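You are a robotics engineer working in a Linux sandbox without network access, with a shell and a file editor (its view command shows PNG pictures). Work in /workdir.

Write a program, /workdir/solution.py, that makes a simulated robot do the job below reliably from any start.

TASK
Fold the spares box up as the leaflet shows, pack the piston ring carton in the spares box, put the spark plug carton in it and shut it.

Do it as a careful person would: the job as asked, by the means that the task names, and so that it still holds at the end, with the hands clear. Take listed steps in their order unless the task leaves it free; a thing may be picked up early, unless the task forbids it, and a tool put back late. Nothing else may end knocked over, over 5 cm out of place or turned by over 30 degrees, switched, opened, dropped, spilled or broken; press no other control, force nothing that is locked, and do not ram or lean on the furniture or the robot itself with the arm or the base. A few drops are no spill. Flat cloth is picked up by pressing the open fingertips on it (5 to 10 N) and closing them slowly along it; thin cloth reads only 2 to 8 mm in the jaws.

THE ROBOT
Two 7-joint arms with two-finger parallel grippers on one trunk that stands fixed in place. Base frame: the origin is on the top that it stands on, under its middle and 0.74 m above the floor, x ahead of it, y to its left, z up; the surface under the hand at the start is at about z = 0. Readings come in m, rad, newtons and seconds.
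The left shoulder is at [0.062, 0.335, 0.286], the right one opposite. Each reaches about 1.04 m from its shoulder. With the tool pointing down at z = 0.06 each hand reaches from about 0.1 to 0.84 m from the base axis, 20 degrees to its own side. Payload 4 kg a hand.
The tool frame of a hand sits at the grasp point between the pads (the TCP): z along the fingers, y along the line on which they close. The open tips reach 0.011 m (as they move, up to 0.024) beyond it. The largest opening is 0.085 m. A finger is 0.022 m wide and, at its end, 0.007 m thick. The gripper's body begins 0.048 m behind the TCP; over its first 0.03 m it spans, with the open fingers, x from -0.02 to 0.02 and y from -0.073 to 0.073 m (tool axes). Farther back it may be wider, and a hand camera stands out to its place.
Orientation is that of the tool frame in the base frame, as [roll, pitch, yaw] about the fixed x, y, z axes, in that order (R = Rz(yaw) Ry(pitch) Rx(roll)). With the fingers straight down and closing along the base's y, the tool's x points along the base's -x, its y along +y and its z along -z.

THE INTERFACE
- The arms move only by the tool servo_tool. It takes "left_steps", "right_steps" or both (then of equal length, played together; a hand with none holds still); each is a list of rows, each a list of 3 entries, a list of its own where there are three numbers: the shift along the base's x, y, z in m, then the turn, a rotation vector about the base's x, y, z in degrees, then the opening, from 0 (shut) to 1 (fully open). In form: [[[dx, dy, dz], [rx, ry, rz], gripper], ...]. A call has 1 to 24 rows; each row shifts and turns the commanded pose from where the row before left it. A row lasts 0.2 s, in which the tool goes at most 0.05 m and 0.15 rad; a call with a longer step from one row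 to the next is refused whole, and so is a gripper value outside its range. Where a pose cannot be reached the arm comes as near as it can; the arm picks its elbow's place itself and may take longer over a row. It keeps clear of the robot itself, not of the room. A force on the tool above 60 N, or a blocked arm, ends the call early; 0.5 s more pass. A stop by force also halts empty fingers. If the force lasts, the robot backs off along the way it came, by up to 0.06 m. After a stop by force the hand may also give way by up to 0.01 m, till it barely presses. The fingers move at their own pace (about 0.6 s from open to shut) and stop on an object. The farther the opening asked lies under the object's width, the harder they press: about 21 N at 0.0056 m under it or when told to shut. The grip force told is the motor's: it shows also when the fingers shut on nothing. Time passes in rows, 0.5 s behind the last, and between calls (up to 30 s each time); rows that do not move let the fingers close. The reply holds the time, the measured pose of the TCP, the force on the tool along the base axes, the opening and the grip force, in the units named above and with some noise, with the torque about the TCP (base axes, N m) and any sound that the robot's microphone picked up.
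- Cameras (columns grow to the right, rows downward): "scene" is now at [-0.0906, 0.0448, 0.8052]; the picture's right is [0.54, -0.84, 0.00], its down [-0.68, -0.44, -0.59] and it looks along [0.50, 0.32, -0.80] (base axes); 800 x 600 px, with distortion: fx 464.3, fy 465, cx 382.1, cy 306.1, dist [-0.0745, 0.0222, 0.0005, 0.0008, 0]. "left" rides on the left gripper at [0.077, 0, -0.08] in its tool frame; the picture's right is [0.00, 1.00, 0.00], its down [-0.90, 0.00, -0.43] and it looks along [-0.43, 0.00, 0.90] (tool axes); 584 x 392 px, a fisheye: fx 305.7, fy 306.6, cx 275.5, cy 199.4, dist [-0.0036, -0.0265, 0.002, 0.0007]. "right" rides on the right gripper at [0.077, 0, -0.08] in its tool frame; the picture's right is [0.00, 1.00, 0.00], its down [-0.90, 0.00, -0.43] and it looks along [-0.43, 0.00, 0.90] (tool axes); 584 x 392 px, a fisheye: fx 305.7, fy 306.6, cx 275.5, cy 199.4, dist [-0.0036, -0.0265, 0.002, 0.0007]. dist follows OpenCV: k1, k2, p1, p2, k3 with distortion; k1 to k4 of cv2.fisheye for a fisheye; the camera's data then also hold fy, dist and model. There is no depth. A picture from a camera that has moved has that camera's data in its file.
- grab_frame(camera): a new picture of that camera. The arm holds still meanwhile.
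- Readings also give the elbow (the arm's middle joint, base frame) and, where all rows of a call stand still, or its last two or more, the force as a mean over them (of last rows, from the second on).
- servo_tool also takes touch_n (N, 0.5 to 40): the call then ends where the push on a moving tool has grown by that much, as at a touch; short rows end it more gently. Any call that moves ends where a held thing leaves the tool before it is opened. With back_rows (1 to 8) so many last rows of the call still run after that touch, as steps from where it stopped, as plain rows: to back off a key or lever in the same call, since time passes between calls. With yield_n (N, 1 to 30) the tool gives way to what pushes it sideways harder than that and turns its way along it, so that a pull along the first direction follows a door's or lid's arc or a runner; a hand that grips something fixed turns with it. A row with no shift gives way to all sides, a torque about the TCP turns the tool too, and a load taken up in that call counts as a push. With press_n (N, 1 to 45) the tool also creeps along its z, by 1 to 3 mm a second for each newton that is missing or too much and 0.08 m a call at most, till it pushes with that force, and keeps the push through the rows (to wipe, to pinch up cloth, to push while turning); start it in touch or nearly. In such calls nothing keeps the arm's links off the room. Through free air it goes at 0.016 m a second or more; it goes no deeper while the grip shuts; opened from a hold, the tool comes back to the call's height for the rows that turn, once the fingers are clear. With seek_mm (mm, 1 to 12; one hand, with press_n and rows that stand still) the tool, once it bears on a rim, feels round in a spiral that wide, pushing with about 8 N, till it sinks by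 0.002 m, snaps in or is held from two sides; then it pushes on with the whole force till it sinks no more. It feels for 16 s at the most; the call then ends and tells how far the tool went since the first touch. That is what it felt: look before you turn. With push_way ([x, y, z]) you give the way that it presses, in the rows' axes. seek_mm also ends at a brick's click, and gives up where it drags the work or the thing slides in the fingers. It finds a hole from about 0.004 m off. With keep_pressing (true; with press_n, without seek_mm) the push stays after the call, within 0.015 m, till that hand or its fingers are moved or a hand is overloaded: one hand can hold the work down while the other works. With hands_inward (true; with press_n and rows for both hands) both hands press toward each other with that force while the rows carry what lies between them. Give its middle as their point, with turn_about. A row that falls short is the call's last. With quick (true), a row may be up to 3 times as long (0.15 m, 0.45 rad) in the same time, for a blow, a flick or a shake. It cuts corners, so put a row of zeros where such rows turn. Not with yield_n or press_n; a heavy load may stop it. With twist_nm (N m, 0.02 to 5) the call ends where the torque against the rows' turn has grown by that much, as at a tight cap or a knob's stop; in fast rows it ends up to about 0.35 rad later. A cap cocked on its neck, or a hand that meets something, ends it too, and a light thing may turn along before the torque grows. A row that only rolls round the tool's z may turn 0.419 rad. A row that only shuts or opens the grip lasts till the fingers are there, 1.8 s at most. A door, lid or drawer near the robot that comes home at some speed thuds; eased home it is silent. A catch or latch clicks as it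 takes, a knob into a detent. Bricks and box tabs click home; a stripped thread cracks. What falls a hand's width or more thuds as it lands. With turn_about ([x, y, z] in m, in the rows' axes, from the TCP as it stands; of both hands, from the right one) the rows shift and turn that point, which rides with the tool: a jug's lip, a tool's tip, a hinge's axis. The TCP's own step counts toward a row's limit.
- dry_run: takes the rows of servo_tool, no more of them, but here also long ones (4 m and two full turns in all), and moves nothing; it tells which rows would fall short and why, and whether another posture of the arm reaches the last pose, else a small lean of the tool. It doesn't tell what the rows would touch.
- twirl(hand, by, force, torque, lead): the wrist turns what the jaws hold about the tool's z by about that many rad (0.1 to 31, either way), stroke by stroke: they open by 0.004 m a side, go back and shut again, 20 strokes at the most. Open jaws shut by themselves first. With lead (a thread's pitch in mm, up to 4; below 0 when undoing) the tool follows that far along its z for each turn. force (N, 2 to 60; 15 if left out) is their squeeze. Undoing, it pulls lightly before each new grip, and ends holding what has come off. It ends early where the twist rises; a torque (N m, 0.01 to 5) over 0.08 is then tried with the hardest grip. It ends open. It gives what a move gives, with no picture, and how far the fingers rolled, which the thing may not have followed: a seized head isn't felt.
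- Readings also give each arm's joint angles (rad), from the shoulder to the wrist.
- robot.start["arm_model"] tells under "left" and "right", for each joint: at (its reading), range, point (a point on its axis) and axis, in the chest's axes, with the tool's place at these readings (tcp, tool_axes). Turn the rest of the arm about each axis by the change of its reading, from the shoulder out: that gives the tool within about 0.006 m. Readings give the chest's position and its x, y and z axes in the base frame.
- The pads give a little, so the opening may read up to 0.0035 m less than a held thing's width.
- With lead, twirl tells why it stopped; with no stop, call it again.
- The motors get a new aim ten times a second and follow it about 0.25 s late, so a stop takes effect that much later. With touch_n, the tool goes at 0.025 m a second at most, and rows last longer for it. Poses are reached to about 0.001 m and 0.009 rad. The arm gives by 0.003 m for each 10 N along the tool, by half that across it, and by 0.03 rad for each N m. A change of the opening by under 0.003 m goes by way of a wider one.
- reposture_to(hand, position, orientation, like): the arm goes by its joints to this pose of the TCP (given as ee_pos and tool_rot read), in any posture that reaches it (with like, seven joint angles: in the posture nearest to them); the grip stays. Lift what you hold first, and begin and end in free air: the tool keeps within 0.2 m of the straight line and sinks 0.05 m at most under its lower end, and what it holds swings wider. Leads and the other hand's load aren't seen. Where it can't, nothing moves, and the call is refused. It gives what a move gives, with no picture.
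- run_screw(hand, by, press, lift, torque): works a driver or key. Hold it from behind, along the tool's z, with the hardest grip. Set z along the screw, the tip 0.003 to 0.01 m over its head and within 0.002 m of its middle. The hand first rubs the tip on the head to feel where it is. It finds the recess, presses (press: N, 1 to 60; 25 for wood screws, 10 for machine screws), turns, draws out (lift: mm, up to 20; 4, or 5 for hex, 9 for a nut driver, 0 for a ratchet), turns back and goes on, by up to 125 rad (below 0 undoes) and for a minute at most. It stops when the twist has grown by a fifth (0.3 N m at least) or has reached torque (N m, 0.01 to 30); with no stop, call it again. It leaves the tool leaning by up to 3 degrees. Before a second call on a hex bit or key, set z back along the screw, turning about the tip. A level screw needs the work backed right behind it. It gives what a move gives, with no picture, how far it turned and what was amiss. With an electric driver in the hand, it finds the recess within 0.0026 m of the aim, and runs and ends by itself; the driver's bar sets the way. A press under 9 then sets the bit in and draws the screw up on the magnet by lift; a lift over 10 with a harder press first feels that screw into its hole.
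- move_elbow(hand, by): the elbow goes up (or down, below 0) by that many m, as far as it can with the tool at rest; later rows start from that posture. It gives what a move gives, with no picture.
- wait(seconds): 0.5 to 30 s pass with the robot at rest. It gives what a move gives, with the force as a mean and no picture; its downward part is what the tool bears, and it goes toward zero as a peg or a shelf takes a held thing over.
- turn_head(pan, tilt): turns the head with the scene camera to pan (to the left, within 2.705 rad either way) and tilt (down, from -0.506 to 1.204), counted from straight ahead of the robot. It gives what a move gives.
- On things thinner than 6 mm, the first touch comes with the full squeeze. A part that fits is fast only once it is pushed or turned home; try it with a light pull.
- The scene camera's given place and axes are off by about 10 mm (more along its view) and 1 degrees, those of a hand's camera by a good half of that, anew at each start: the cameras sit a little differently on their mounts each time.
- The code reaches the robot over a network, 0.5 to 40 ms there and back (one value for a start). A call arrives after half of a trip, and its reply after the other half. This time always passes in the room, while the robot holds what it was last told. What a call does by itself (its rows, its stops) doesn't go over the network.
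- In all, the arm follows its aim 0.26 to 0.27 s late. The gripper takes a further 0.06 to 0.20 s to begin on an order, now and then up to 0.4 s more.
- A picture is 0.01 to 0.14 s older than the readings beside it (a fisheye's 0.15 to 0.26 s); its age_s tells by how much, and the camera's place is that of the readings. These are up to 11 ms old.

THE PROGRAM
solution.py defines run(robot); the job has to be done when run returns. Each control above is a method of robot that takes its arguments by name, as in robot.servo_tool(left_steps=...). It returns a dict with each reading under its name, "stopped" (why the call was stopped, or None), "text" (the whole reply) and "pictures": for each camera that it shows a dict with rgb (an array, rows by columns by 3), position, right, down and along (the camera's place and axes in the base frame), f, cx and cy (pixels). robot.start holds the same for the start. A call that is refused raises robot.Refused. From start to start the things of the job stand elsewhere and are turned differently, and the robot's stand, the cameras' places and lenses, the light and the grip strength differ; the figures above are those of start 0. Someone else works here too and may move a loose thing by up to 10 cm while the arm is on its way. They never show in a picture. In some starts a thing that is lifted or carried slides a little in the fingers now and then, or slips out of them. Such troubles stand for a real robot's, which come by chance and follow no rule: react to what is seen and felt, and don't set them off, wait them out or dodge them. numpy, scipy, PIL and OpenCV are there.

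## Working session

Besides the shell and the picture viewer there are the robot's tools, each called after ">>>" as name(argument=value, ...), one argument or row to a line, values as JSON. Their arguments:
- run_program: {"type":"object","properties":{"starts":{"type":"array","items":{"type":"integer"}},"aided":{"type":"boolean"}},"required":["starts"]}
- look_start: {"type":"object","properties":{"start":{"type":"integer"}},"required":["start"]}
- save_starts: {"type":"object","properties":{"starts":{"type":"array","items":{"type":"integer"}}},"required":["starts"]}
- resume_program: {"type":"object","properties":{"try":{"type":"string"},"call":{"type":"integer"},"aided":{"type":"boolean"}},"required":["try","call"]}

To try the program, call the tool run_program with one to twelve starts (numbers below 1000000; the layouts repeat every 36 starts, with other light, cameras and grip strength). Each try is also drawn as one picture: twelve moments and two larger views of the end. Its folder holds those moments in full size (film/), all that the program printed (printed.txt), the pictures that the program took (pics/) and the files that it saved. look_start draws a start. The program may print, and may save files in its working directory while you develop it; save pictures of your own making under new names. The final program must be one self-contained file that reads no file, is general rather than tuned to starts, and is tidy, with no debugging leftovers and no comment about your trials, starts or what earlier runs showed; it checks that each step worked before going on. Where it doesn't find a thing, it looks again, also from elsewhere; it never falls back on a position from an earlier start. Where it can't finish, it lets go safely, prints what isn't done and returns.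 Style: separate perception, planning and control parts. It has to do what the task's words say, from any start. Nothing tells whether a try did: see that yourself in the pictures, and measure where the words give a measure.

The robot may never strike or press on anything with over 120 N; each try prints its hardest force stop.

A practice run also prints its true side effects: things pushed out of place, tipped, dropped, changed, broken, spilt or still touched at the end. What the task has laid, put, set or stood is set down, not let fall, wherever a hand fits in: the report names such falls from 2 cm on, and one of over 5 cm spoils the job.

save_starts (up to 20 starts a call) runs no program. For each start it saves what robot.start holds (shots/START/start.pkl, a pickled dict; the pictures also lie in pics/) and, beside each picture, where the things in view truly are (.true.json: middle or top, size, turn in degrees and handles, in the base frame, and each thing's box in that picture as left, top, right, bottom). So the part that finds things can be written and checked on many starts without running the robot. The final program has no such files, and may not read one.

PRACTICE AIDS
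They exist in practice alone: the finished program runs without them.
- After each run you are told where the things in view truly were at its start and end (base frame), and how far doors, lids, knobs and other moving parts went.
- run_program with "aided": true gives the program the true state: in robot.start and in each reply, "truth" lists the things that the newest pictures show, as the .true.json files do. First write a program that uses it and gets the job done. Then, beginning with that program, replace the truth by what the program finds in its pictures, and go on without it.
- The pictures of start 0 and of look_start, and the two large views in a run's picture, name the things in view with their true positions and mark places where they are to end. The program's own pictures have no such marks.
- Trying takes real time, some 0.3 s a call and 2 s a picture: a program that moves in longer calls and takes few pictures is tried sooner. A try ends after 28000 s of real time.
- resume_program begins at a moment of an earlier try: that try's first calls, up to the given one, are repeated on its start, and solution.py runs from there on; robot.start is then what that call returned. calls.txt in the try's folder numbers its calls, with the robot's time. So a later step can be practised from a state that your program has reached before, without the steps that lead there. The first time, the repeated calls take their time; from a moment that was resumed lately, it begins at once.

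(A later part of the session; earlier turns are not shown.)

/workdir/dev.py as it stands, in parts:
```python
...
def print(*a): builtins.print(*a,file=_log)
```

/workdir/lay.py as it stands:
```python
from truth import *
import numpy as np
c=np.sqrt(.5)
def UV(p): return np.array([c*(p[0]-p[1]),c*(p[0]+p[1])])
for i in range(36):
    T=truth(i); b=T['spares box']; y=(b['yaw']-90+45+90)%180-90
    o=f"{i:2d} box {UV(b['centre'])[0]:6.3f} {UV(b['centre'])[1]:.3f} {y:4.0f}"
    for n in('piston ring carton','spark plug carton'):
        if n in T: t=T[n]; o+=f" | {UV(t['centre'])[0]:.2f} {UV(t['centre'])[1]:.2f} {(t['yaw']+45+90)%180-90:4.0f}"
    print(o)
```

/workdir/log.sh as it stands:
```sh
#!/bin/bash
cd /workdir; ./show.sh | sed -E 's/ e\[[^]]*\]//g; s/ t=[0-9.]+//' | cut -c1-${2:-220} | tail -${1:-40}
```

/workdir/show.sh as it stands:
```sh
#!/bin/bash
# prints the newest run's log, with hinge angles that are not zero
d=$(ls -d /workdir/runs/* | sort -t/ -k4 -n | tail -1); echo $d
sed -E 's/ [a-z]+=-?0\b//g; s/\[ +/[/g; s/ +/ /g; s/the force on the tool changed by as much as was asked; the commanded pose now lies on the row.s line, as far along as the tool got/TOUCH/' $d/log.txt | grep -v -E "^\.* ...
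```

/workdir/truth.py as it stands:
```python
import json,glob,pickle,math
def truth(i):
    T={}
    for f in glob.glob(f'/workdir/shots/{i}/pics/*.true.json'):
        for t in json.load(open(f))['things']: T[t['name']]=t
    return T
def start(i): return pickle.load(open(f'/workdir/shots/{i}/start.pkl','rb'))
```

```bash
cd /workdir; cat > lg.sh <<'E'
#!/bin/bash
/workdir/log.sh ${1:-60} ${2:-260} | sed -E 's/ y0 t0//; s/ w0//g; s/ (lbe|rbe|lfe|rfe|ls|rs|fw|wt|iw)=(8|9)[0-9]//g; s/ (llw|rlw)=(89|9[0-2])//g'
E
chmod +x lg.sh; ./lg.sh
```

```text
/workdir/runs/041_start14
resumed from /workdir/runs/040_start14/state.pkl
hold r:tip[71.7 -12. 53.3] F[0.2 -3.3 8.2] box[0. 0. 2.] | bw=45 ll=10 lf=58 
up l:tip[-59.5 2.1 166.4] F[0.7 0.7 -0.7] box[0. 0. 2.] y0 t1 | bw=85 ll=15 lf=58 
wings l:tip[-51.4 1.8 82.6] F[-0.3 -0.1 1.4] w85 box[-0. 1. 2.] | bw=90 ll=47 lf=58 
aside r:tip[120.7 -1.7 69.8] F[0.1 -0.6 -0.4] box[1. 1. 2.] | bw=90 ll=47 lf=58 
lid l:tip[-37.9 1.6 61. ] F[-0.5 0.1 1.3] w85 box[5. 1. 2.] | bw=90 ll=64 lf=58 
tuck50 l:tip[-38.4 1.6 61. ] F[1. 1. 2.] w85 r:tip[100.3 -1. 78.6] F[0.7 -0.3 -0.6] box[5. 1. 2.] | bw=90 ll=64 lf=59 
tuck60 l:tip[-38.4 1.6 60.8] F[0.6 0.1 1.4] w85 r:tip[96.6 -2.2 71. ] F[1.9 -1.1 -0.1] box[5. 1. 2.] | bw=90 ll=64 lf=67 
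tuck70 l:tip[-38.5 1.6 60.8] F[-0.6 0.2 1.2] w85 r:tip[91.6 -1.5 65.8] F[1.8 1.1 -0.1] box[5. 1. 2.] | bw=90 ll=64 lf=76 
tuck80 l:tip[-38.5 1.5 60.8] F[-0.8 -0.1 1.5] w85 r:tip[86.6 -1.3 61.4] F[2.2 -0.1 0. ] box[5. 1. 2.] | bw=90 ll=64 lf=84 
tuck90 l:tip[-38.6 1.5 60.8] F[-0.4 -0. 0.7] w85 r:tip[80.1 -1.4 58. ] F[1.3 0.4 0.8] box[5. 1. 2.] | bw=90 ll=64 lf=94 
tuck97 l:tip[-38.5 1.6 60.7] F[-0.5 0.2 0.7] w85 r:tip[75. -1.3 55.4] F[1.5 -1.6 0.4] box[5. 0. 2.] y-1 t0 | bw=90 ll=65 lf=101 
tuck103 l:tip[-38.6 1.5 61.2] F[-1.5 -0.1 1.9] w86 r:tip[71.5 -1.2 55.4] F[2.4 0.1 0.3] box[4. 1. 2.] y-1 t0 | bw=90 ll=65 lf=104 
shut68 l:tip[-38.2 1.9 58.9] F[-0.6 -0.3 4.3] w85 r:tip[71.2 -1.1 55.3] F[2.1 0. -0.7] box[4. 1. 2.] y-1 t0 | bw=90 ll=66 lf=106 
shut71 l:tip[-38.3 2. 53.8] F[-1.1 -1.1 2.6] w85 r:tip[71. -1.3 55.4] F[2.7 0.8 0.3] box[4. 1. 2.] y-1 t0 | bw=88 ll=72 lf=106 
shut74 l:tip[-38.2 1.9 49.9] F[-2.6 -1.5 3. ] w85 r:tip[70.8 -1.4 55.4] F[2.5 1.1 0.1] box[4. 1. 2.] y-1 t0 | bw=87 ll=76 lf=104 
shut77 l:tip[-37.9 2.1 46.4] F[-1.3 -0.8 4.4] w85 r:tip[71. -1.4 55.3] F[2.8 0.7 0.5] box[4. 1. 2.] y-1 t0 | bw=86 ll=80 lf=103 
aside r:tip[99.9 -1.4 60.7] F[-0.4 -0.1 -0.1] box[4. 1. 2.] y-1 t0 | bw=86 ll=81 lf=93 
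aside r:tip[139.2 -2. 100.8] F[0.1 -0.6 -0.1] box[4. 1. 2.] y-1 t0 | bw=86 ll=81 lf=93 
shut82 l:tip[-38.2 1.4 39.3] F[-0.3 -0.6 2.5] w85 r:tip[139.2 -2.2 100.4] F[-0.5 -0.8 -0.7] box[4. 1. 2.] y-1 t0 | bw=87 ll=85 lf=92 
shut86 l:tip[-38.3 1.2 33.8] F[-0.1 -0.3 1.9] w85 r:tip[139.2 -2.1 100.5] F[0.4 0.1 0.2] box[4. 1. 2.] y-1 t0 | bw=87 ll=89 lf=90 
shut90 l:tip[-38.3 1.4 28.7] F[0.6 0.1 1.2] w85 r:tip[139.2 -2.1 100.4] F[0.2 -0.1 -0.2] box[3. 0. 2.] y-1 t0 | bw=88 ll=93 lf=86 
shut92 l:tip[-37.9 1.6 27.2] F[0.4 -0.8 2.5] w85 r:tip[139.2 -2.1 100.4] F[-0.6 0.1 -0.1] box[3. 0. 2.] y-1 t0 | bw=88 ll=94 lf=85 
shut94 l:tip[-37.9 1.7 26.5] F[-0.7 -1.1 6.4] w85 r:tip[139.1 -2.1 100.5] F[-0.2 0.2 0.5] box[3. 0. 2.] y-1 t0 | bw=88 ll=94 lf=85 
held l:tip[-37.9 1.7 26.5] F[-0.4 -0.8 6.3] w85 box[3. 0. 2.] y-1 t0 | bw=88 ll=94 lf=85 
up l:tip[-40.8 1.7 34.1] F[-0. 0.1 0. ] w85 box[2. 1. 2.] y-1 t0 | bw=88 ll=94 lf=85 
up l:tip[-71. 1.6 153.1] F[0.1 0. -0. ] w85 box[2. 1. 2.] y-1 t0 | bw=88 ll=94 lf=85 
held box[2. 1. 2.] y-1 t0 | bw=88 ll=94 lf=85 
held box[2. 1. 2.] y-1 t0 | bw=88 ll=94 lf=85 
```

```bash
cd /workdir; ls runs/041_start14/pics runs/041_start14/film; python3 lay.py
```

```text
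runs/041_start14/film:
00_333s.png
01_350s.png
02_350s.png
03_371s.png
04_392s.png
05_416s.png
06_416s.png
07_439s.png
08_462s.png
09_503s.png
10_503s.png
11_503s.png

runs/041_start14/pics:
287_left.json
287_left.png
288_right.json
288_right.png
 0 box -0.066 0.515   23 | 0.36 0.50  -38 | 0.19 0.55   -4
 1 box  0.006 0.499  -20 | 0.33 0.59  -80 | 0.24 0.47  -70
 2 box  0.021 0.496    1 | 0.38 0.43  -22 | 0.31 0.59  -61
 3 box -0.175 0.544   -1 | 0.09 0.64  -27 | 0.26 0.61   36
 4 box  0.166 -0.080  -46 | 0.03 0.14   -9 | -0.14 0.20   20
 5 box  0.028 0.475   -6 | 0.44 0.44   73 | 0.30 0.58  -73
 6 box  0.028 0.501  -13 | 0.28 0.58  -59 | 0.35 0.46   89
 7 box -0.064 0.517  -26 | 0.19 0.64   84 | 0.23 0.53  -60
 8 box -0.026 0.497    8 | 0.39 0.46   28 | 0.21 0.65   46
 9 box  0.023 0.497   24 | 0.41 0.47   68 | 0.27 0.45   -3
10 box  0.028 0.510  -12 | 0.22 0.60   57 | 0.32 0.41   20
11 box  0.023 0.459    0 | 0.26 0.51   12 | 0.36 0.52   68
12 box -0.035 0.524  -21 | 0.32 0.62  -23 | 0.32 0.45   28
13 box  0.051 0.438    4 | 0.37 0.49  -46 | 0.39 0.59   17
14 box  0.098 0.497    3 | 0.40 0.42  -75 | 0.43 0.52  -85
15 box -0.049 0.501   -3 | 0.31 0.61   58 | 0.36 0.52   11
16 box  0.021 0.474  -25 | 0.29 0.43  -29 | 0.41 0.49   -2
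17 box  0.014 0.440  -14 | 0.31 0.47   44 | 0.47 0.48  -71
18 box -0.023 0.515   -9 | 0.32 0.50  -21 | 0.28 0.60    3
19 box  0.001 0.507  -14 | 0.27 0.54   53 | 0.36 0.57   61
20 box -0.018 0.459   -2 | 0.39 0.41   46 | 0.40 0.57    5
21 box  0.004 0.457  -24 | 0.32 0.43   18 | 0.24 0.53   69
22 box -0.026 0.489  -14 | 0.25 0.39  -66 | 0.35 0.42   54
23 box -0.078 0.532    6 | 0.35 0.59   16 | 0.31 0.51   20
24 box  0.008 0.508  -20 | 0.32 0.47  -67 | 0.32 0.64  -67
25 box -0.064 0.528  -29 | 0.38 0.55  -66 | 0.18 0.55   81
26 box -0.023 0.523  -15 | 0.24 0.63   83 | 0.29 0.54   -7
27 box  0.031 0.451   17 | 0.40 0.49   13 | 0.29 0.48   85
28 box  0.043 0.499  -12 | 0.33 0.39   64 | 0.38 0.51   54
29 box  0.021 0.501  -23 | 0.39 0.46  -75 | 0.29 0.51  -37
30 box  0.009 0.535  -35 | 0.31 0.56   73 | 0.24 0.66   27
31 box -0.011 0.443    4 | 0.23 0.40   13 | 0.48 0.47  -60
32 box -0.075 0.506  -21 | 0.21 0.42   21 | 0.31 0.42   80
33 box -0.054 0.492    8 | 0.38 0.52   29 | 0.26 0.55   40
34 box -0.057 0.467   17 | 0.20 0.49   19 | 0.38 0.49   27
35 box  0.004 0.526   10 | 0.27 0.44   -9 | 0.27 0.56  -89
```

View /workdir/runs/041_start14/film.png

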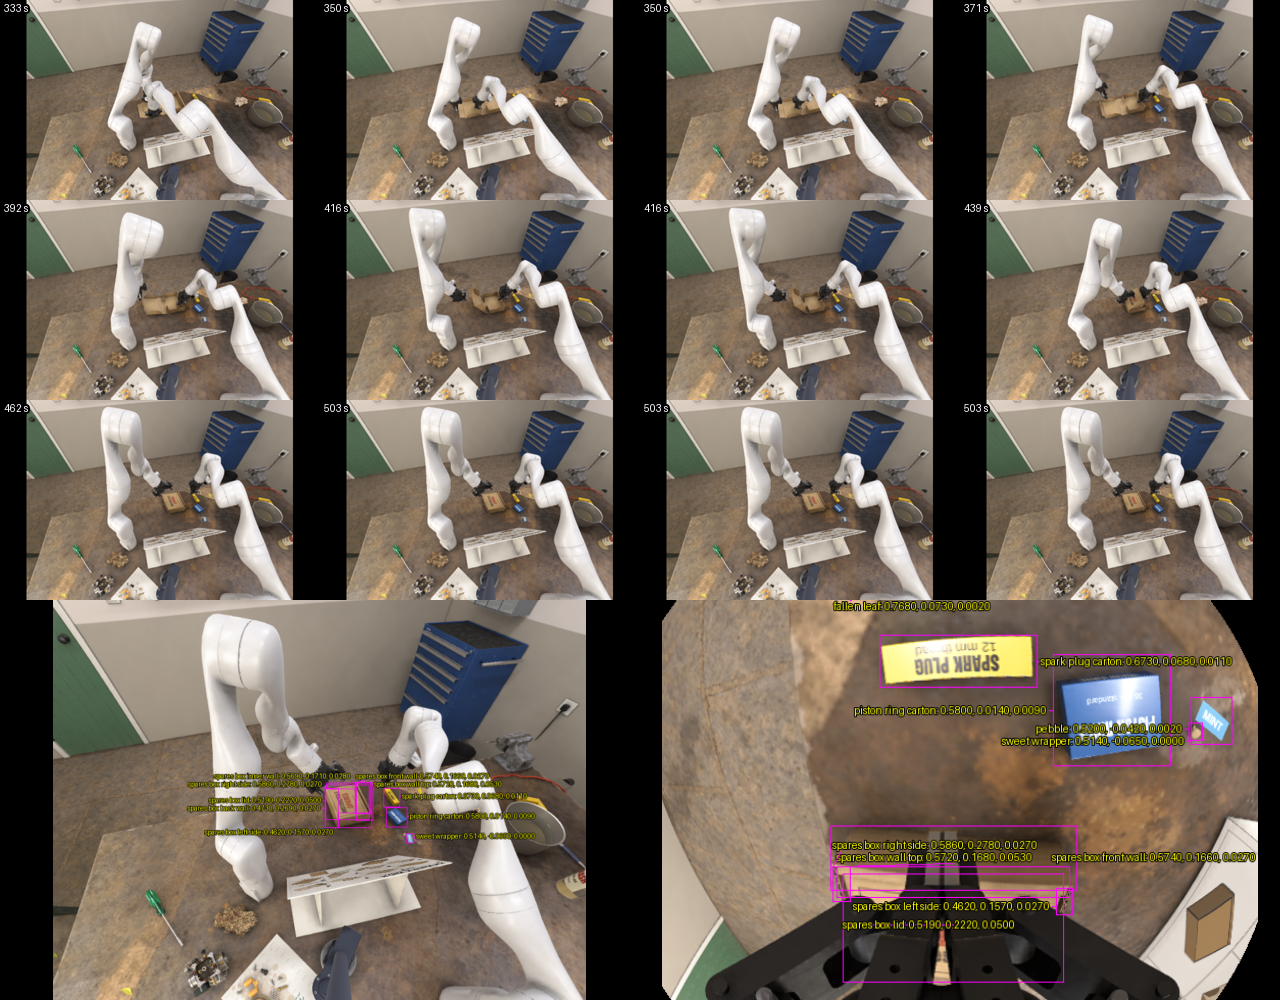

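```bash
cd /workdir; cat lay.py truth.py cam.py kin.py mont.py; python3 -c "
from truth import *
T=truth(14)
for k,v in (T.items() if isinstance(T,dict) else [(t['name'],t) for t in T]):
    if not k.startswith('spares box '): print(k,v)
"; grep -l -i "drag" runs/*/log.txt | head; ls runs | head -50 | tr '\n' ' '
```

```text
from truth import *
import numpy as np
c=np.sqrt(.5)
def UV(p): return np.array([c*(p[0]-p[1]),c*(p[0]+p[1])])
for i in range(36):
    T=truth(i); b=T['spares box']; y=(b['yaw']-90+45+90)%180-90
    o=f"{i:2d} box {UV(b['centre'])[0]:6.3f} {UV(b['centre'])[1]:.3f} {y:4.0f}"
    for n in('piston ring carton','spark plug carton'):
        if n in T: t=T[n]; o+=f" | {UV(t['centre'])[0]:.2f} {UV(t['centre'])[1]:.2f} {(t['yaw']+45+90)%180-90:4.0f}"
    print(o)
import json,glob,pickle,math
def truth(i):
    T={}
    for f in glob.glob(f'/workdir/shots/{i}/pics/*.true.json'):
        for t in json.load(open(f))['things']: T[t['name']]=t
    return T
def start(i): return pickle.load(open(f'/workdir/shots/{i}/start.pkl','rb'))
import numpy as np, cv2, json
from PIL import Image
def load(f):
    d=json.load(open(f.replace('.png','.json'))); d['rgb']=np.array(Image.open(f).convert('RGB')); return d
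def project(d,P):
    R=np.array([d['right'],d['down'],d['along']]); X=(np.asarray(P)-d['position'])@R.T
    k=d['dist']
    if d['model']=='fisheye':
        r=np.hypot(X[...,0],X[...,1])+1e-12; t=np.arctan2(r,X[...,2])
        td=t*(1+k[0]*t**2+k[1]*t**4+k[2]*t**6+k[3]*t**8); x=X[...,0]/r*td; y=X[...,1]/r*td
    else:
        a=X[...,0]/X[...,2]; b=X[...,1]/X[...,2]; r2=a*a+b*b; s=1+k[0]*r2+k[1]*r2**2+k[4]*r2**3
        x=a*s+2*k[2]*a*b+k[3]*(r2+2*a*a); y=b*s+k[2]*(r2+2*b*b)+2*k[3]*a*b
    return np.stack([d['f']*x+d['cx'],d['fy']*y+d['cy']],-1)
def rect(d,c,yaw,ur,vr,res,z=0.003):
    u=np.arange(ur[0],ur[1],res); v=np.arange(vr[1],vr[0],-res); U,V=np.meshgrid(u,v); a=np.radians(yaw)
    P=np.stack([c[0]+U*np.cos(a)-V*np.sin(a),c[1]+U*np.sin(a)+V*np.cos(a),U*0+z],-1)
    m=project(d,P).astype(np.float32); return cv2.remap(d['rgb'],m[...,0],m[...,1],cv2.INTER_CUBIC)
import numpy as np
from scipy.spatial.transform import Rotation as Rot
def rodr(a,t):
    K=np.array([[0,-a[2],a[1]],[a[2],0,-a[0]],[-a[1],a[0],0]]); return np.eye(3)+np.sin(t)*K+(1-np.cos(t))*K@K
class Chain:
    def __init__(s,start,h):
        m=start['arm_model'][h]; s.o=np.array(start['chest position']); s.at=np.array(m['at']); s.lo,s.hi=np.array(m['range']).T
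        s.pt=np.array(m['point'])+s.o; s.ax=np.array(m['axis']); s.ax/=np.linalg.norm(s.ax,axis=1)[:,None]
        s.tcp=np.array(m['tcp'])+s.o; s.R=Rot.from_matrix(np.array(m['tool_axes']).T).as_matrix()
    def fk(s,q):
        R=np.eye(3); t=np.zeros(3); P=[];X=[]
        for p,a,dq in zip(s.pt,s.ax,q-s.at):
            P.append(R@p+t); X.append(R@a); Q=rodr(a,dq); t=t+R@(p-Q@p); R=R@Q
        return R@s.tcp+t,R@s.R,np.array(P),np.array(X)
    def ik(s,p,R,q,pref=None,it=80):
        q=np.array(q,float)
        for k in range(it):
            x,Rx,P,X=s.fk(q); e=np.r_[p-x,0.3*Rot.from_matrix(R@Rx.T).as_rotvec()]
            J=np.vstack([np.cross(X,x-P).T,0.3*X.T]); Ji=J.T@np.linalg.inv(J@J.T+1e-4*np.eye(6))
            dq=Ji@e
            if pref is not None and k<it-10: dq+=0.3*(np.eye(7)-Ji@J)@((pref[0]-q)*pref[1])
            q=np.clip(q+dq*min(1,0.3/(np.abs(dq).max()+1e-9)),s.lo,s.hi)
        return q,np.linalg.norm(e)
import sys
from PIL import Image, ImageDraw
def mont(files,out,cols=3,w=None,labels=None):
    ims=[Image.open(f).convert('RGB') if isinstance(f,str) else f for f in files]
    if w: ims=[i.resize((w,int(i.height*w/i.width)),Image.LANCZOS) for i in ims]
    W=max(i.width for i in ims);H=max(i.height for i in ims)
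    rows=(len(ims)+cols-1)//cols
    M=Image.new('RGB',(W*cols,H*rows))
    for k,i in enumerate(ims):
        M.paste(i,(k%cols*W,k//cols*H))
        ImageDraw.Draw(M).text((k%cols*W+3,k//cols*H+3),labels[k] if labels else (files[k][-30:] if isinstance(files[k],str) else str(k)),fill=(255,255,0))
    M.save(out)
if __name__=='__main__':
    mont(sys.argv[4:],sys.argv[1],int(sys.argv[2]),int(sys.argv[3]) or None)
spares box {'name': 'spares box', 'centre': [0.421, 0.282, 0.002], 'size': [0.173, 0.143, 0.003], 'yaw': 48.0, 'tilt': 0, 'foot_top_z': [0.0, 0.003], 'box': [71, -3, 262, 199]}
piston ring carton {'name': 'piston ring carton', 'centre': [0.58, 0.014, 0.009], 'size': [0.07, 0.05, 0.018], 'yaw': 60.0, 'tilt': 0, 'foot_top_z': [0.0, 0.018], 'box': [10, 203, 47, 253]}
spark plug carton {'name': 'spark plug carton', 'centre': [0.673, 0.068, 0.011], 'size': [0.088, 0.024, 0.022], 'yaw': 50.0, 'tilt': 0, 'foot_top_z': [0.0, 0.022], 'box': [42, 253, 94, 303]}
bottle cap {'name': 'bottle cap', 'centre': [0.587, -0.615, 0.194], 'size': [0.034, 0.034, 0.016], 'yaw': 135.0, 'tilt': 0, 'foot_top_z': [0.186, 0.202]}
runs/010_start6/log.txt
runs/011_start6/log.txt
003_start3 004_start3 005_start14 006_start14 007_start14 008_start14 009_start14 010_start6 011_start6 012_start14 013_start14 014_start14 015_start14 016_start14 017_start14 018_start14 019_start14 020_start14 021_start14 022_start14 023_start14 024_start14 025_start14 026_start14 027_start14 028_start14 029_start14 030_start14 031_start14 032_start14 033_start14 034_start14 035_start14 036_start14 037_start14 038_start14 039_start14 040_start14 041_start14 
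```

```bash
cd /workdir; cut -c1-200 runs/010_start6/log.txt | head -20;  cut -c1-200 runs/011_start6/log.txt | head -20; python3 - <<'E'
from truth import *
import collections
C=collections.Counter()
for i in range(36): C.update(k for k in truth(i) if not k.startswith('spares box '))
print(C)
E
python3 mont.py v/a.png 4 400 $(for i in 0 3 4 7 8 13 17 22 25 30 31 32; do ls shots/$i/pics/*scene.png; done)
```

```text
on t=7.0 l:tip[-20.8   0.6   3.1] e[-0.7  0.6  2.8] F[-0.8 -0.5  5. ] w77 box[ 0. -0.  2.] y0 t0 | bw=0 fw=0 iw=-0 lbe=0 lfe=0 ls=0 ll=-0 rbe=0 rfe=0 rs=0 wt=-0 
dragged t=9.3 l:tip[-20.2  -0.3   2.8] e[-0.1 -0.3  2.7] F[-1.  -1.2  3.4] w77 box[-50. -14.   2.] y-11 t0 | bw=0 fw=0 iw=0 lbe=0 lfe=0 ls=0 ll=-0 rbe=0 rfe=0 rs=0 wt=0 
off t=10.3 l:tip[-19.8   1.3  21.4] e[0.3 1.3 1.4] F[-0.2 -0.8 -0.6] w76 box[-50. -14.   2.] y-11 t0 | bw=0 fw=0 iw=0 lbe=0 lfe=0 ls=0 ll=-0 rbe=0 rfe=0 rs=0 wt=0 
 t=17.6 r:tip[ 344.1 -145.3  292.8] e[ 94.1 -87.7  94.2] F[ 0.3  0.6 -0.7] w0 box[ 0. -0.  2.] y0 t0 | bw=0 fw=0 iw=0 lbe=0 ll=-0 rbe=0 rfe=0 rlw=0 rs=0 wt=0 right hand out of reach, approached as far
 t=18.7 l:tip[-44.  161.  146.3] e[-44.    9.   86.3] F[-0.3 -0.6 -0.4] w0 r:tip[ 329.1 -145.2  286.3] e[ 329.2 -103.2  254.2] F[ 0.4 -0.4  0.3] w0 box[ 0. -0.  2.] y0 t0 | bw=0 fw=0 iw=0 ls=0 ll=-0 r
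press t=35.9 r:tip[ 329.6 -144.6    0.3] e[ 329.7 -100.5  266.4] F[ 0.4 -2.6 23.5] w0 box[ 0. -0.  2.] y0 t0 | bw=0 fw=0 iw=0 lfe=0 rbe=0 rfe=0 rlw=0 rs=0 wt=0 
down t=39.7 l:tip[-42.9 160.    1.2] e[-42.9   8.5  87.3] F[0.1 0.2 0. ] w0 box[ 0. -0.  2.] y0 t0 | bw=0 fw=0 iw=0 lfe=0 ll=-0 rbe=0 rfe=0 rlw=0 rs=0 wt=0 
in t=41.4 l:tip[-43.4 149.    1.4] e[-43.4   8.5  87.5] F[ 0.2 -0.2 -0. ] w0 box[ 0. -0.  2.] y0 t0 | bw=-0 fw=0 iw=0 lfe=0 ll=0 rbe=0 rfe=0 rlw=0 rs=-0 wt=0 
more t=42.7 l:tip[-43.5 145.4   2.9] e[-43.5   9.8  89.2] F[0.2 1.5 2.8] w0 box[-1. -3.  2.] y0 t0 | bw=0 fw=0 iw=0 lfe=0 ll=0 rbe=0 rfe=0 rlw=0 rs=-0 wt=0 
more t=44.0 l:tip[-43.7 141.2   2.7] e[-43.7  10.5  90.7] F[-0.1  3.2  6.1] w0 box[-1. -7.  2.] y0 t0 | bw=0 fw=0 iw=0 lfe=0 ll=-0 rbe=0 rfe=0 rlw=0 rs=-0 wt=0 
more t=45.4 l:tip[-43.9 138.1   2.9] e[-43.9  12.3  92.4] F[-0.1  4.1  8.2] w0 box[ -0. -10.   2.] y-1 t0 | bw=0 fw=-0 iw=0 lfe=0 ll=-0 rbe=0 rfe=0 rlw=0 rs=-0 wt=0 
arc15 t=47.7 l:tip[-88.3 131.6 100. ] e[-44.3   8.1  87.4] F[ 0.2 -0.1 -0. ] w0 box[ -1. -10.   2.] y-1 t0 | bw=-0 iw=0 lfe=0 ll=0 rbe=0 rfe=0 rlw=0 rs=-0 wt=0 
arc t=50.2 l:tip[-87.6 114.3 125. ] e[-43.6   7.5  87.4] F[-0.3  0.1 -0.1] w0 box[ -1. -10.   2.] y-1 t0 | bw=-0 iw=0 lfe=0 ll=0 rbe=0 rfe=0 rlw=0 rs=-0 wt=0 
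off t=51.8 l:tip[-87.5 155.3  91. ] e[-43.5   9.2  86. ] F[-0.7 -0.4 -0.3] w0 box[ -1. -10.   2.] y-1 t0 | bw=-0 iw=0 lfe=0 ll=0 rbe=0 rfe=0 rlw=0 rs=-0 wt=0 
s90 t=54.5 l:tip[-43.1 103.1 128.9] e[-43.1   8.2  86.2] F[ 0.4 -0.  -0.3] w0 box[ -1. -10.   2.] y-1 t0 | bw=-0 fw=-0 iw=0 lfe=0 ll=0 rbe=0 rfe=0 rlw=0 rs=-0 wt=0 
s140 t=56.8 l:tip[-43.5  70.2 116.2] e[-43.7   8.2  87.9] F[ 0.  -0.  -0.1] w0 box[ -1. -10.   2.] y-1 t0 | bw=-0 fw=-0 iw=0 lfe=0 ll=0 rbe=0 rfe=0 rlw=0 rs=-0 wt=0 
back t=58.1 l:tip[-42.9 122.9 125.5] e[-43.    7.2  88.4] F[ 0.8 -0.1 -0.7] w0 box[ -1. -10.   2.] y-1 t0 | bw=-0 fw=-0 iw=0 lfe=0 ll=0 rbe=0 rfe=0 rlw=0 rs=-0 wt=0 
 t=60.5 l:tip[-43.4 124.9 195. ] e[-13.5 -35.1  45. ] F[0.4 0.6 0.4] w0 r:tip[ 332.7 -148.7  301.7] e[182.8 -45.7 152.1] F[-0.3  1.  -0.1] w0 box[ -1. -10.   2.] y-1 t0 | bw=-0 fw=-0 iw=0 lbe=0 ls=0 l
 t=61.4 l:tip[-40.3 108.4 190.8] e[-40.3  71.3 159.8] F[0.3 0.2 0.3] w0 r:tip[ 331.5 -150.   300.3] e[331.7   0.9 240.3] F[-0.   0.5 -0.2] w0 box[ -1. -10.   2.] y-1 t0 | bw=-0 fw=-0 iw=0 lbe=0 ls=0 l
press t=74.2 l:tip[-39.5 108.4   2.5] e[-39.   73.9 172.2] F[-0.9 -1.4 23. ] w0 box[ -1. -10.   2.] y-1 t0 | bw=0 fw=-0 iw=0 lbe=0 ls=0 ll=0 lf=-0 rbe=1 rfe=0 rlw=0 rs=-0 wt=0 
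  q ('l', [-0.4, 0.7, -0.3, 1.9, 0.3, 0.6, 1.0])
down t=9.8 l:tip[-38.6 146.8   0.5] e[ 1.4 -0.6  0. ] F[ 0.1  0.3 -0.2] w0 box[ 0. -0.  2.] y0 t0 | bw=-0 fw=-0 iw=-0 ls=-0 ll=-0 rbe=0 rfe=-0 rlw=0 rs=-0 wt=-0 
push t=10.9 l:tip[-39.5 143.7   0.3] e[ 0.5 -0.7 -0.2] F[ 0.1  0.1 -0. ] w0 box[ 0. -0.  2.] y0 t0 | bw=-0 fw=-0 iw=-0 ls=-0 ll=-0 rbe=0 rfe=-0 rlw=0 rs=-0 wt=-0 
push t=12.1 l:tip[-39.1 140.9   0.2] e[ 0.9 -0.5 -0.3] F[ 0.1  0.2 -0.1] w0 box[ 0. -2.  2.] y0 t0 | bw=-0 fw=-0 iw=-0 ls=0 ll=0 rbe=0 rfe=0 rlw=-0 rs=-0 wt=-0 
push t=13.2 l:tip[-38.6 138.7  -0. ] e[ 1.4  0.3 -0.5] F[-0.1  0.4 -0.1] w0 box[-0. -5.  2.] y0 t0 | bw=-0 fw=0 iw=-0 ls=0 ll=0 rbe=0 rfe=0 rlw=-0 rs=-0 wt=-0 
push t=14.3 l:tip[-39.3 135.5   0.1] e[ 0.7  0.1 -0.4] F[-0.2  0.   0.1] w0 box[-0. -8.  2.] y0 t0 | bw=-0 fw=0 iw=-0 ls=0 ll=0 rbe=0 rfe=0 rlw=-0 rs=-0 wt=-0 
down t=16.4 l:tip[-38.6 138.7   1.2] e[ 1.4 -0.7 -0.3] F[-0.2  0.1  0. ] w0 box[-0. -8.  2.] y0 t0 | bw=-0 fw=0 iw=-0 ls=0 ll=0 rbe=0 rfe=0 rlw=-0 rs=-0 wt=-0 
push t=17.5 l:tip[-38.2 136.3   0.8] e[ 1.8 -0.1 -0.7] F[ 0.  -0.   0.1] w0 box[-0. -8.  2.] y0 t0 | bw=-0 fw=0 iw=-0 ls=0 ll=0 rbe=0 rfe=0 rlw=-0 rs=-0 wt=-0 
push t=18.6 l:tip[-38.1 133.9   1.1] e[ 1.9  0.5 -0.4] F[-0.3  0.1  0.8] w0 box[-1. -9.  2.] y0 t0 | bw=-0 fw=0 iw=-0 ls=0 ll=0 rbe=0 rfe=0 rlw=-0 rs=-0 wt=-0 
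push t=19.7 l:tip[-38.5 131.9   2.6] e[1.5 1.5 1.1] F[0.1 1.5 2.4] w0 box[  0. -10.   2.] y0 t0 | bw=0 fw=0 iw=-0 ls=0 ll=0 rbe=0 rfe=0 rlw=-0 rs=-0 wt=-0 
push t=20.9 l:tip[-38.9 128.8   2.5] e[1.  1.3 1. ] F[0.1 2.3 3.6] w0 box[ -0. -13.   2.] y0 t0 | bw=0 fw=0 iw=-0 ls=0 ll=0 rbe=0 rfe=0 rlw=0 rs=-0 wt=-0 
  q ('l', [-0.1, 0.5, 0.0, 2.4, -0.0, 0.2, -0.5])
on t=28.7 l:tip[-19.5  -0.5   2.5] e[ 0.5 -0.6  6.8] F[-1.2 -2.5 20.3] w78 box[ 0. -1.  2.] y0 t0 | bw=0 fw=0 iw=-0 lbe=0 lfe=0 ls=0 ll=-0 rbe=0 rfe=0 rs=0 wt=-0 
dragged t=32.1 l:tip[-31.7  -6.7   3.5] e[ 0.7 -1.9  7.8] F[-1.4 -0.1  0.6] w78 box[-31. -19.   2.] y-12 t0 | bw=0 fw=0 iw=0 lbe=0 lfe=0 ls=1 ll=-0 rbe=1 rfe=0 rs=0 wt=-0 stopped in row 15 (left hand)
off t=33.2 l:tip[-30.7  -6.2  32.2] e[ 1.7 -1.3  7.2] F[-0.4 -0.2 -0.3] w77 box[-31. -19.   2.] y-12 t0 | bw=0 fw=0 iw=0 lbe=0 lfe=0 ls=1 ll=-0 rbe=1 rfe=0 rs=0 wt=-0 
  q ('r', [-0.4, 0.4, -0.1, 1.2, 0.1, 1.5, 1.8])
  q ('r', [0.5, 0.4, -0.2, 1.3, 0.1, 1.5, -0.1])
  q ('r', [0.7, 0.5, -0.1, 1.6, 0.2, 0.8, -0.4])
  q ('r', [1.4, 0.9, 0.3, 1.5, 0.5, 0.4, -1.1]) ('l', [-0.3, 0.6, -0.3, 1.7, 0.2, 0.8, 0.9])
press t=62.1 r:tip[  0.8 -30.7   8.5] e[-2.7  4.2 16.6] F[ 1.8 -1.  22.2] w0 box[-0. -0.  2.] y0 t0 | bw=0 fw=0 iw=0 lbe=0 lfe=0 llw=0 ls=1 ll=-0 rbe=1 rfe=0 rs=0 wt=-0 
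Counter({'spares box': 36, 'piston ring carton': 36, 'spark plug carton': 36, 'bottle cap': 22, 'solvent bottle': 22, 'wash pan': 21, 'box leaflet': 13, 'pebble': 11, 'sweet wrapper': 11, 'clean cotton waste': 2, 'idle screw': 1, 'pilot jet': 1, 'throttle lever': 1, 'choke knob': 1, 'float bowl': 1, 'fallen leaf': 1, 'stripped carburettor': 1, 'float pin': 1, 'jet needle': 1, 'big screwdriver': 1})
```

View /workdir/v/a.png

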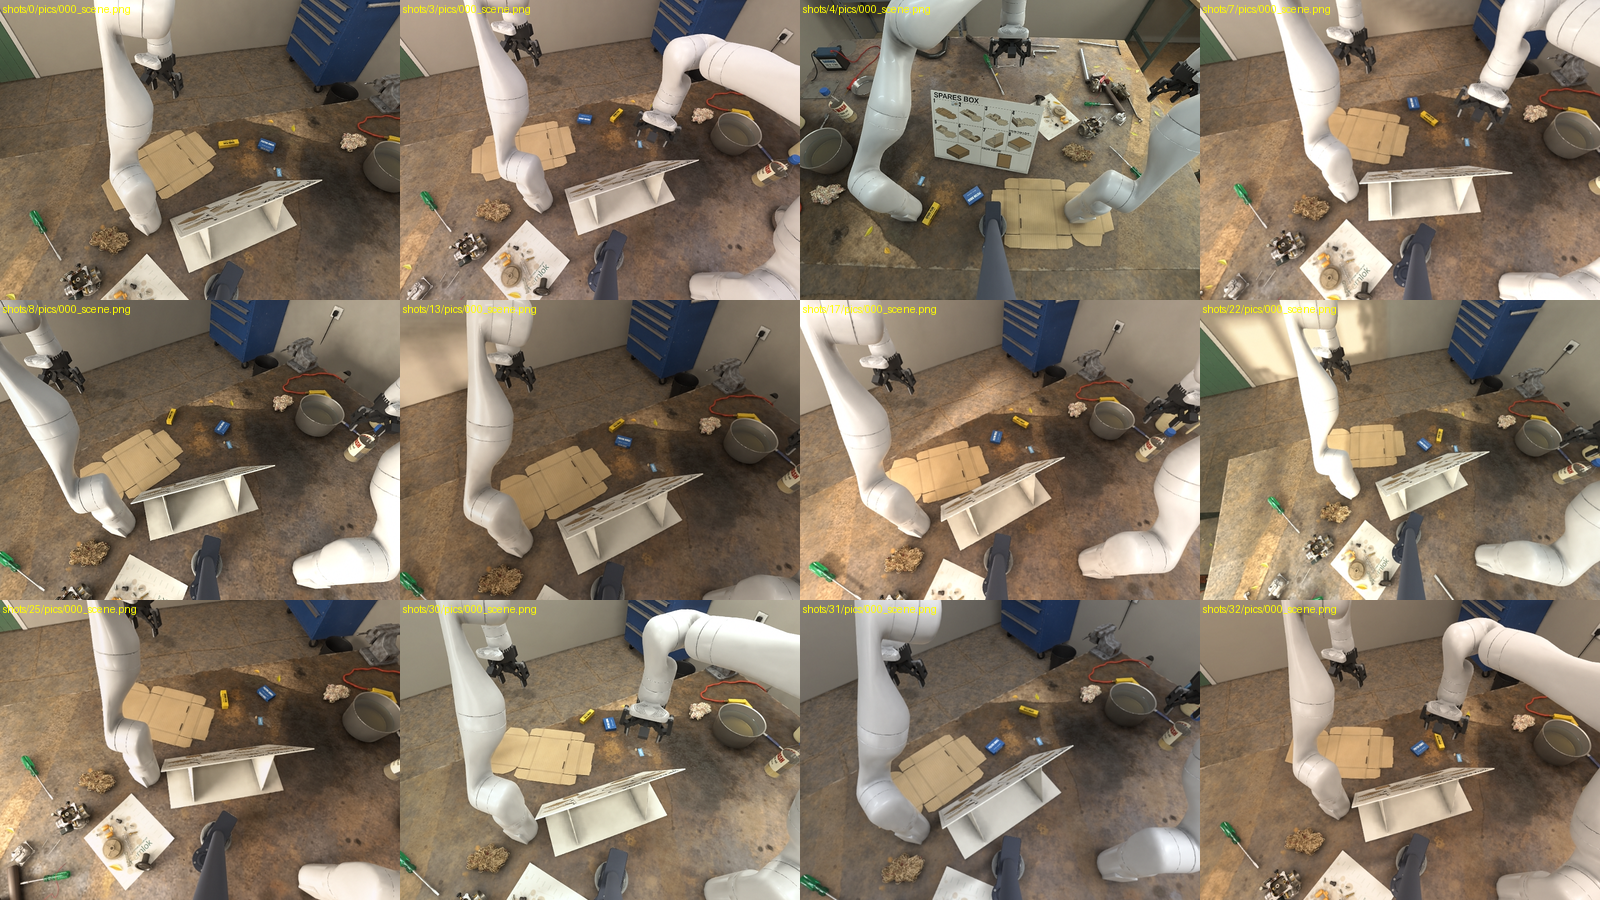

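```bash
cd /workdir; python3 - <<'E'
from truth import *
import numpy as np
c=np.sqrt(.5)
def UV(p): return np.round([c*(p[0]-p[1]),c*(p[0]+p[1])],3)
for i in range(36):
    T=truth(i); o=''
    if 'box leaflet' in T: t=T['box leaflet']; o+=f" leaf {UV(t['centre'])} z{t['centre'][2]} yaw{t['yaw']+45} {t['size']} {t.get('tilt')}"
    for n in('pebble','sweet wrapper','wash pan'):
        if n in T: t=T[n]; o+=f" {n[:3]} {UV(t['centre'])}"
    if o: print(i,o)
print(truth(4)['box leaflet']); 
for i in range(36):
    if 'pebble' in truth(i): print(truth(i)['pebble']); break
s=start(14); print(s.keys()); print({k:v for k,v in s['pictures']['left'].items() if k!='rgb'}); print(s['text'])
E
```

```text
0  was [0.8  0.26]
1  leaf [0.129 0.18 ] z0.133 yaw184.0 [0.42, 0.193, 0.265] 0 peb [0.397 0.338] swe [0.409 0.317]
2  was [0.851 0.21 ]
3  leaf [0.122 0.206] z0.133 yaw182.0 [0.42, 0.193, 0.265] 0 peb [0.298 0.438] swe [0.31  0.417]
4  leaf [0.219 0.277] z0.133 yaw-56.0 [0.42, 0.193, 0.265] 0
5  leaf [0.115 0.201] z0.133 yaw188.0 [0.42, 0.193, 0.265] 0 peb [0.397 0.338] swe [0.409 0.317]
6  was [0.851 0.21 ]
7  leaf [0.091 0.197] z0.133 yaw170.0 [0.42, 0.193, 0.265] 0 peb [0.347 0.388] swe [0.359 0.368]
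8  was [0.8  0.26]
9  was [0.851 0.21 ]
10  leaf [0.144 0.179] z0.133 yaw176.0 [0.42, 0.193, 0.265] 0 swe [0.409 0.317]
11  was [0.851 0.21 ]
12  leaf [0.103 0.192] z0.133 yaw172.0 [0.42, 0.193, 0.265] 0 peb [0.347 0.388] swe [0.359 0.368]
13  was [0.851 0.21 ]
15  was [0.8  0.26]
16  was [0.851 0.21 ]
17  was [0.851 0.21 ]
18  was [0.8  0.26]
19  was [0.8  0.26]
20  was [0.851 0.21 ]
21  was [0.851 0.21 ]
22  was [0.851 0.21 ]
24  was [0.8  0.26]
25  was [0.75 0.31]
26  leaf [0.095 0.221] z0.133 yaw171.0 [0.42, 0.193, 0.265] 0 peb [0.347 0.388] swe [0.359 0.368]
27  leaf [0.119 0.178] z0.133 yaw175.0 [0.42, 0.193, 0.265] 0 peb [0.397 0.338] swe [0.409 0.317]
28  was [0.851 0.21 ]
29  leaf [0.11 0.19] z0.133 yaw176.0 [0.42, 0.193, 0.265] 0 peb [0.397 0.338]
30  leaf [0.091 0.211] z0.133 yaw172.0 [0.42, 0.193, 0.265] 0 peb [0.347 0.388] swe [0.359 0.368]
31  was [0.851 0.21 ]
32  leaf [0.088 0.197] z0.133 yaw177.0 [0.42, 0.193, 0.265] 0 peb [0.348 0.338] swe [0.359 0.317]
33  was [0.8  0.26]
34  was [0.8  0.26]
35  leaf [0.105 0.201] z0.133 yaw180.0 [0.42, 0.193, 0.265] 0 peb [0.347 0.388] swe [0.359 0.368]
{'name': 'box leaflet', 'centre': [0.351, 0.041, 0.133], 'size': [0.42, 0.193, 0.265], 'yaw': -101.0, 'tilt': 0, 'foot_top_z': [0.0, 0.265], 'box': [-39, -68, 603, 137]}
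{'name': 'pebble', 'centre': [0.52, -0.042, 0.002], 'size': [0.016, 0.013, 0.008], 'yaw': -175.0, 'tilt': 25, 'foot_top_z': [-0.006, 0.009], 'box': [-18, 194, -15, 199]}
dict_keys(['stopped', 'text', 'time_s', 'left_ee_pos', 'left_tool_rot', 'left_force', 'left_torque', 'left_width', 'left_grip_force', 'left_joint angles', 'left_elbow', 'right_ee_pos', 'right_tool_rot', 'right_force', 'right_torque', 'right_width', 'right_grip_force', 'right_joint angles', 'right_elbow', 'chest position', 'chest axes', 'head pan, tilt', 'pictures', 'arm_model'])
{'position': array([0.3776, 0.4044, 0.317 ]), 'right': array([ 6.0e-04,  1.0e+00, -2.9e-03]), 'down': array([9.023e-01, 6.000e-04, 4.311e-01]), 'along': array([ 0.4311, -0.0029, -0.9023]), 'f': 305.7, 'cx': 275.5, 'cy': 199.4, 'fy': 306.6, 'dist': array([-0.0036, -0.0265,  0.002 ,  0.0007]), 'model': 'fisheye', 'age_s': 0.201}
time_s: 0.0
left_ee_pos: [0.4552, 0.4048, 0.237]
left_tool_rot: [-3.14, 0.0, 3.142]
left_force: [0.8, 0.0, -0.7]
left_torque: [0.0, 0.02, 0.02]
left_width: 0.085
left_grip_force: 0.1
left_joint angles: [0.609, 0.457, 1.152, 1.773, -0.449, 1.208, -2.471]
left_elbow: [0.2222, 0.2284, 0.6619]
right_ee_pos: [0.3821, -0.4669, 0.3304]
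right_tool_rot: [-3.142, 0.0, 3.141]
right_force: [-0.3, 1.2, -0.7]
right_torque: [-0.01, 0.05, 0.01]
right_width: 0.0852
right_grip_force: 0.1
right_joint angles: [0.318, 0.11, 0.819, 1.698, -0.082, 1.368, -2.627]
right_elbow: [0.1133, -0.3198, 0.7019]
chest position: [0.0001, 0.0002, 0.286]
chest axes: [[1.0, 0.0, 0.0], [0.0, 1.0, 0.0], [0.0, 0.0, 1.0]]
head pan, tilt: [0.534, 0.909]
```

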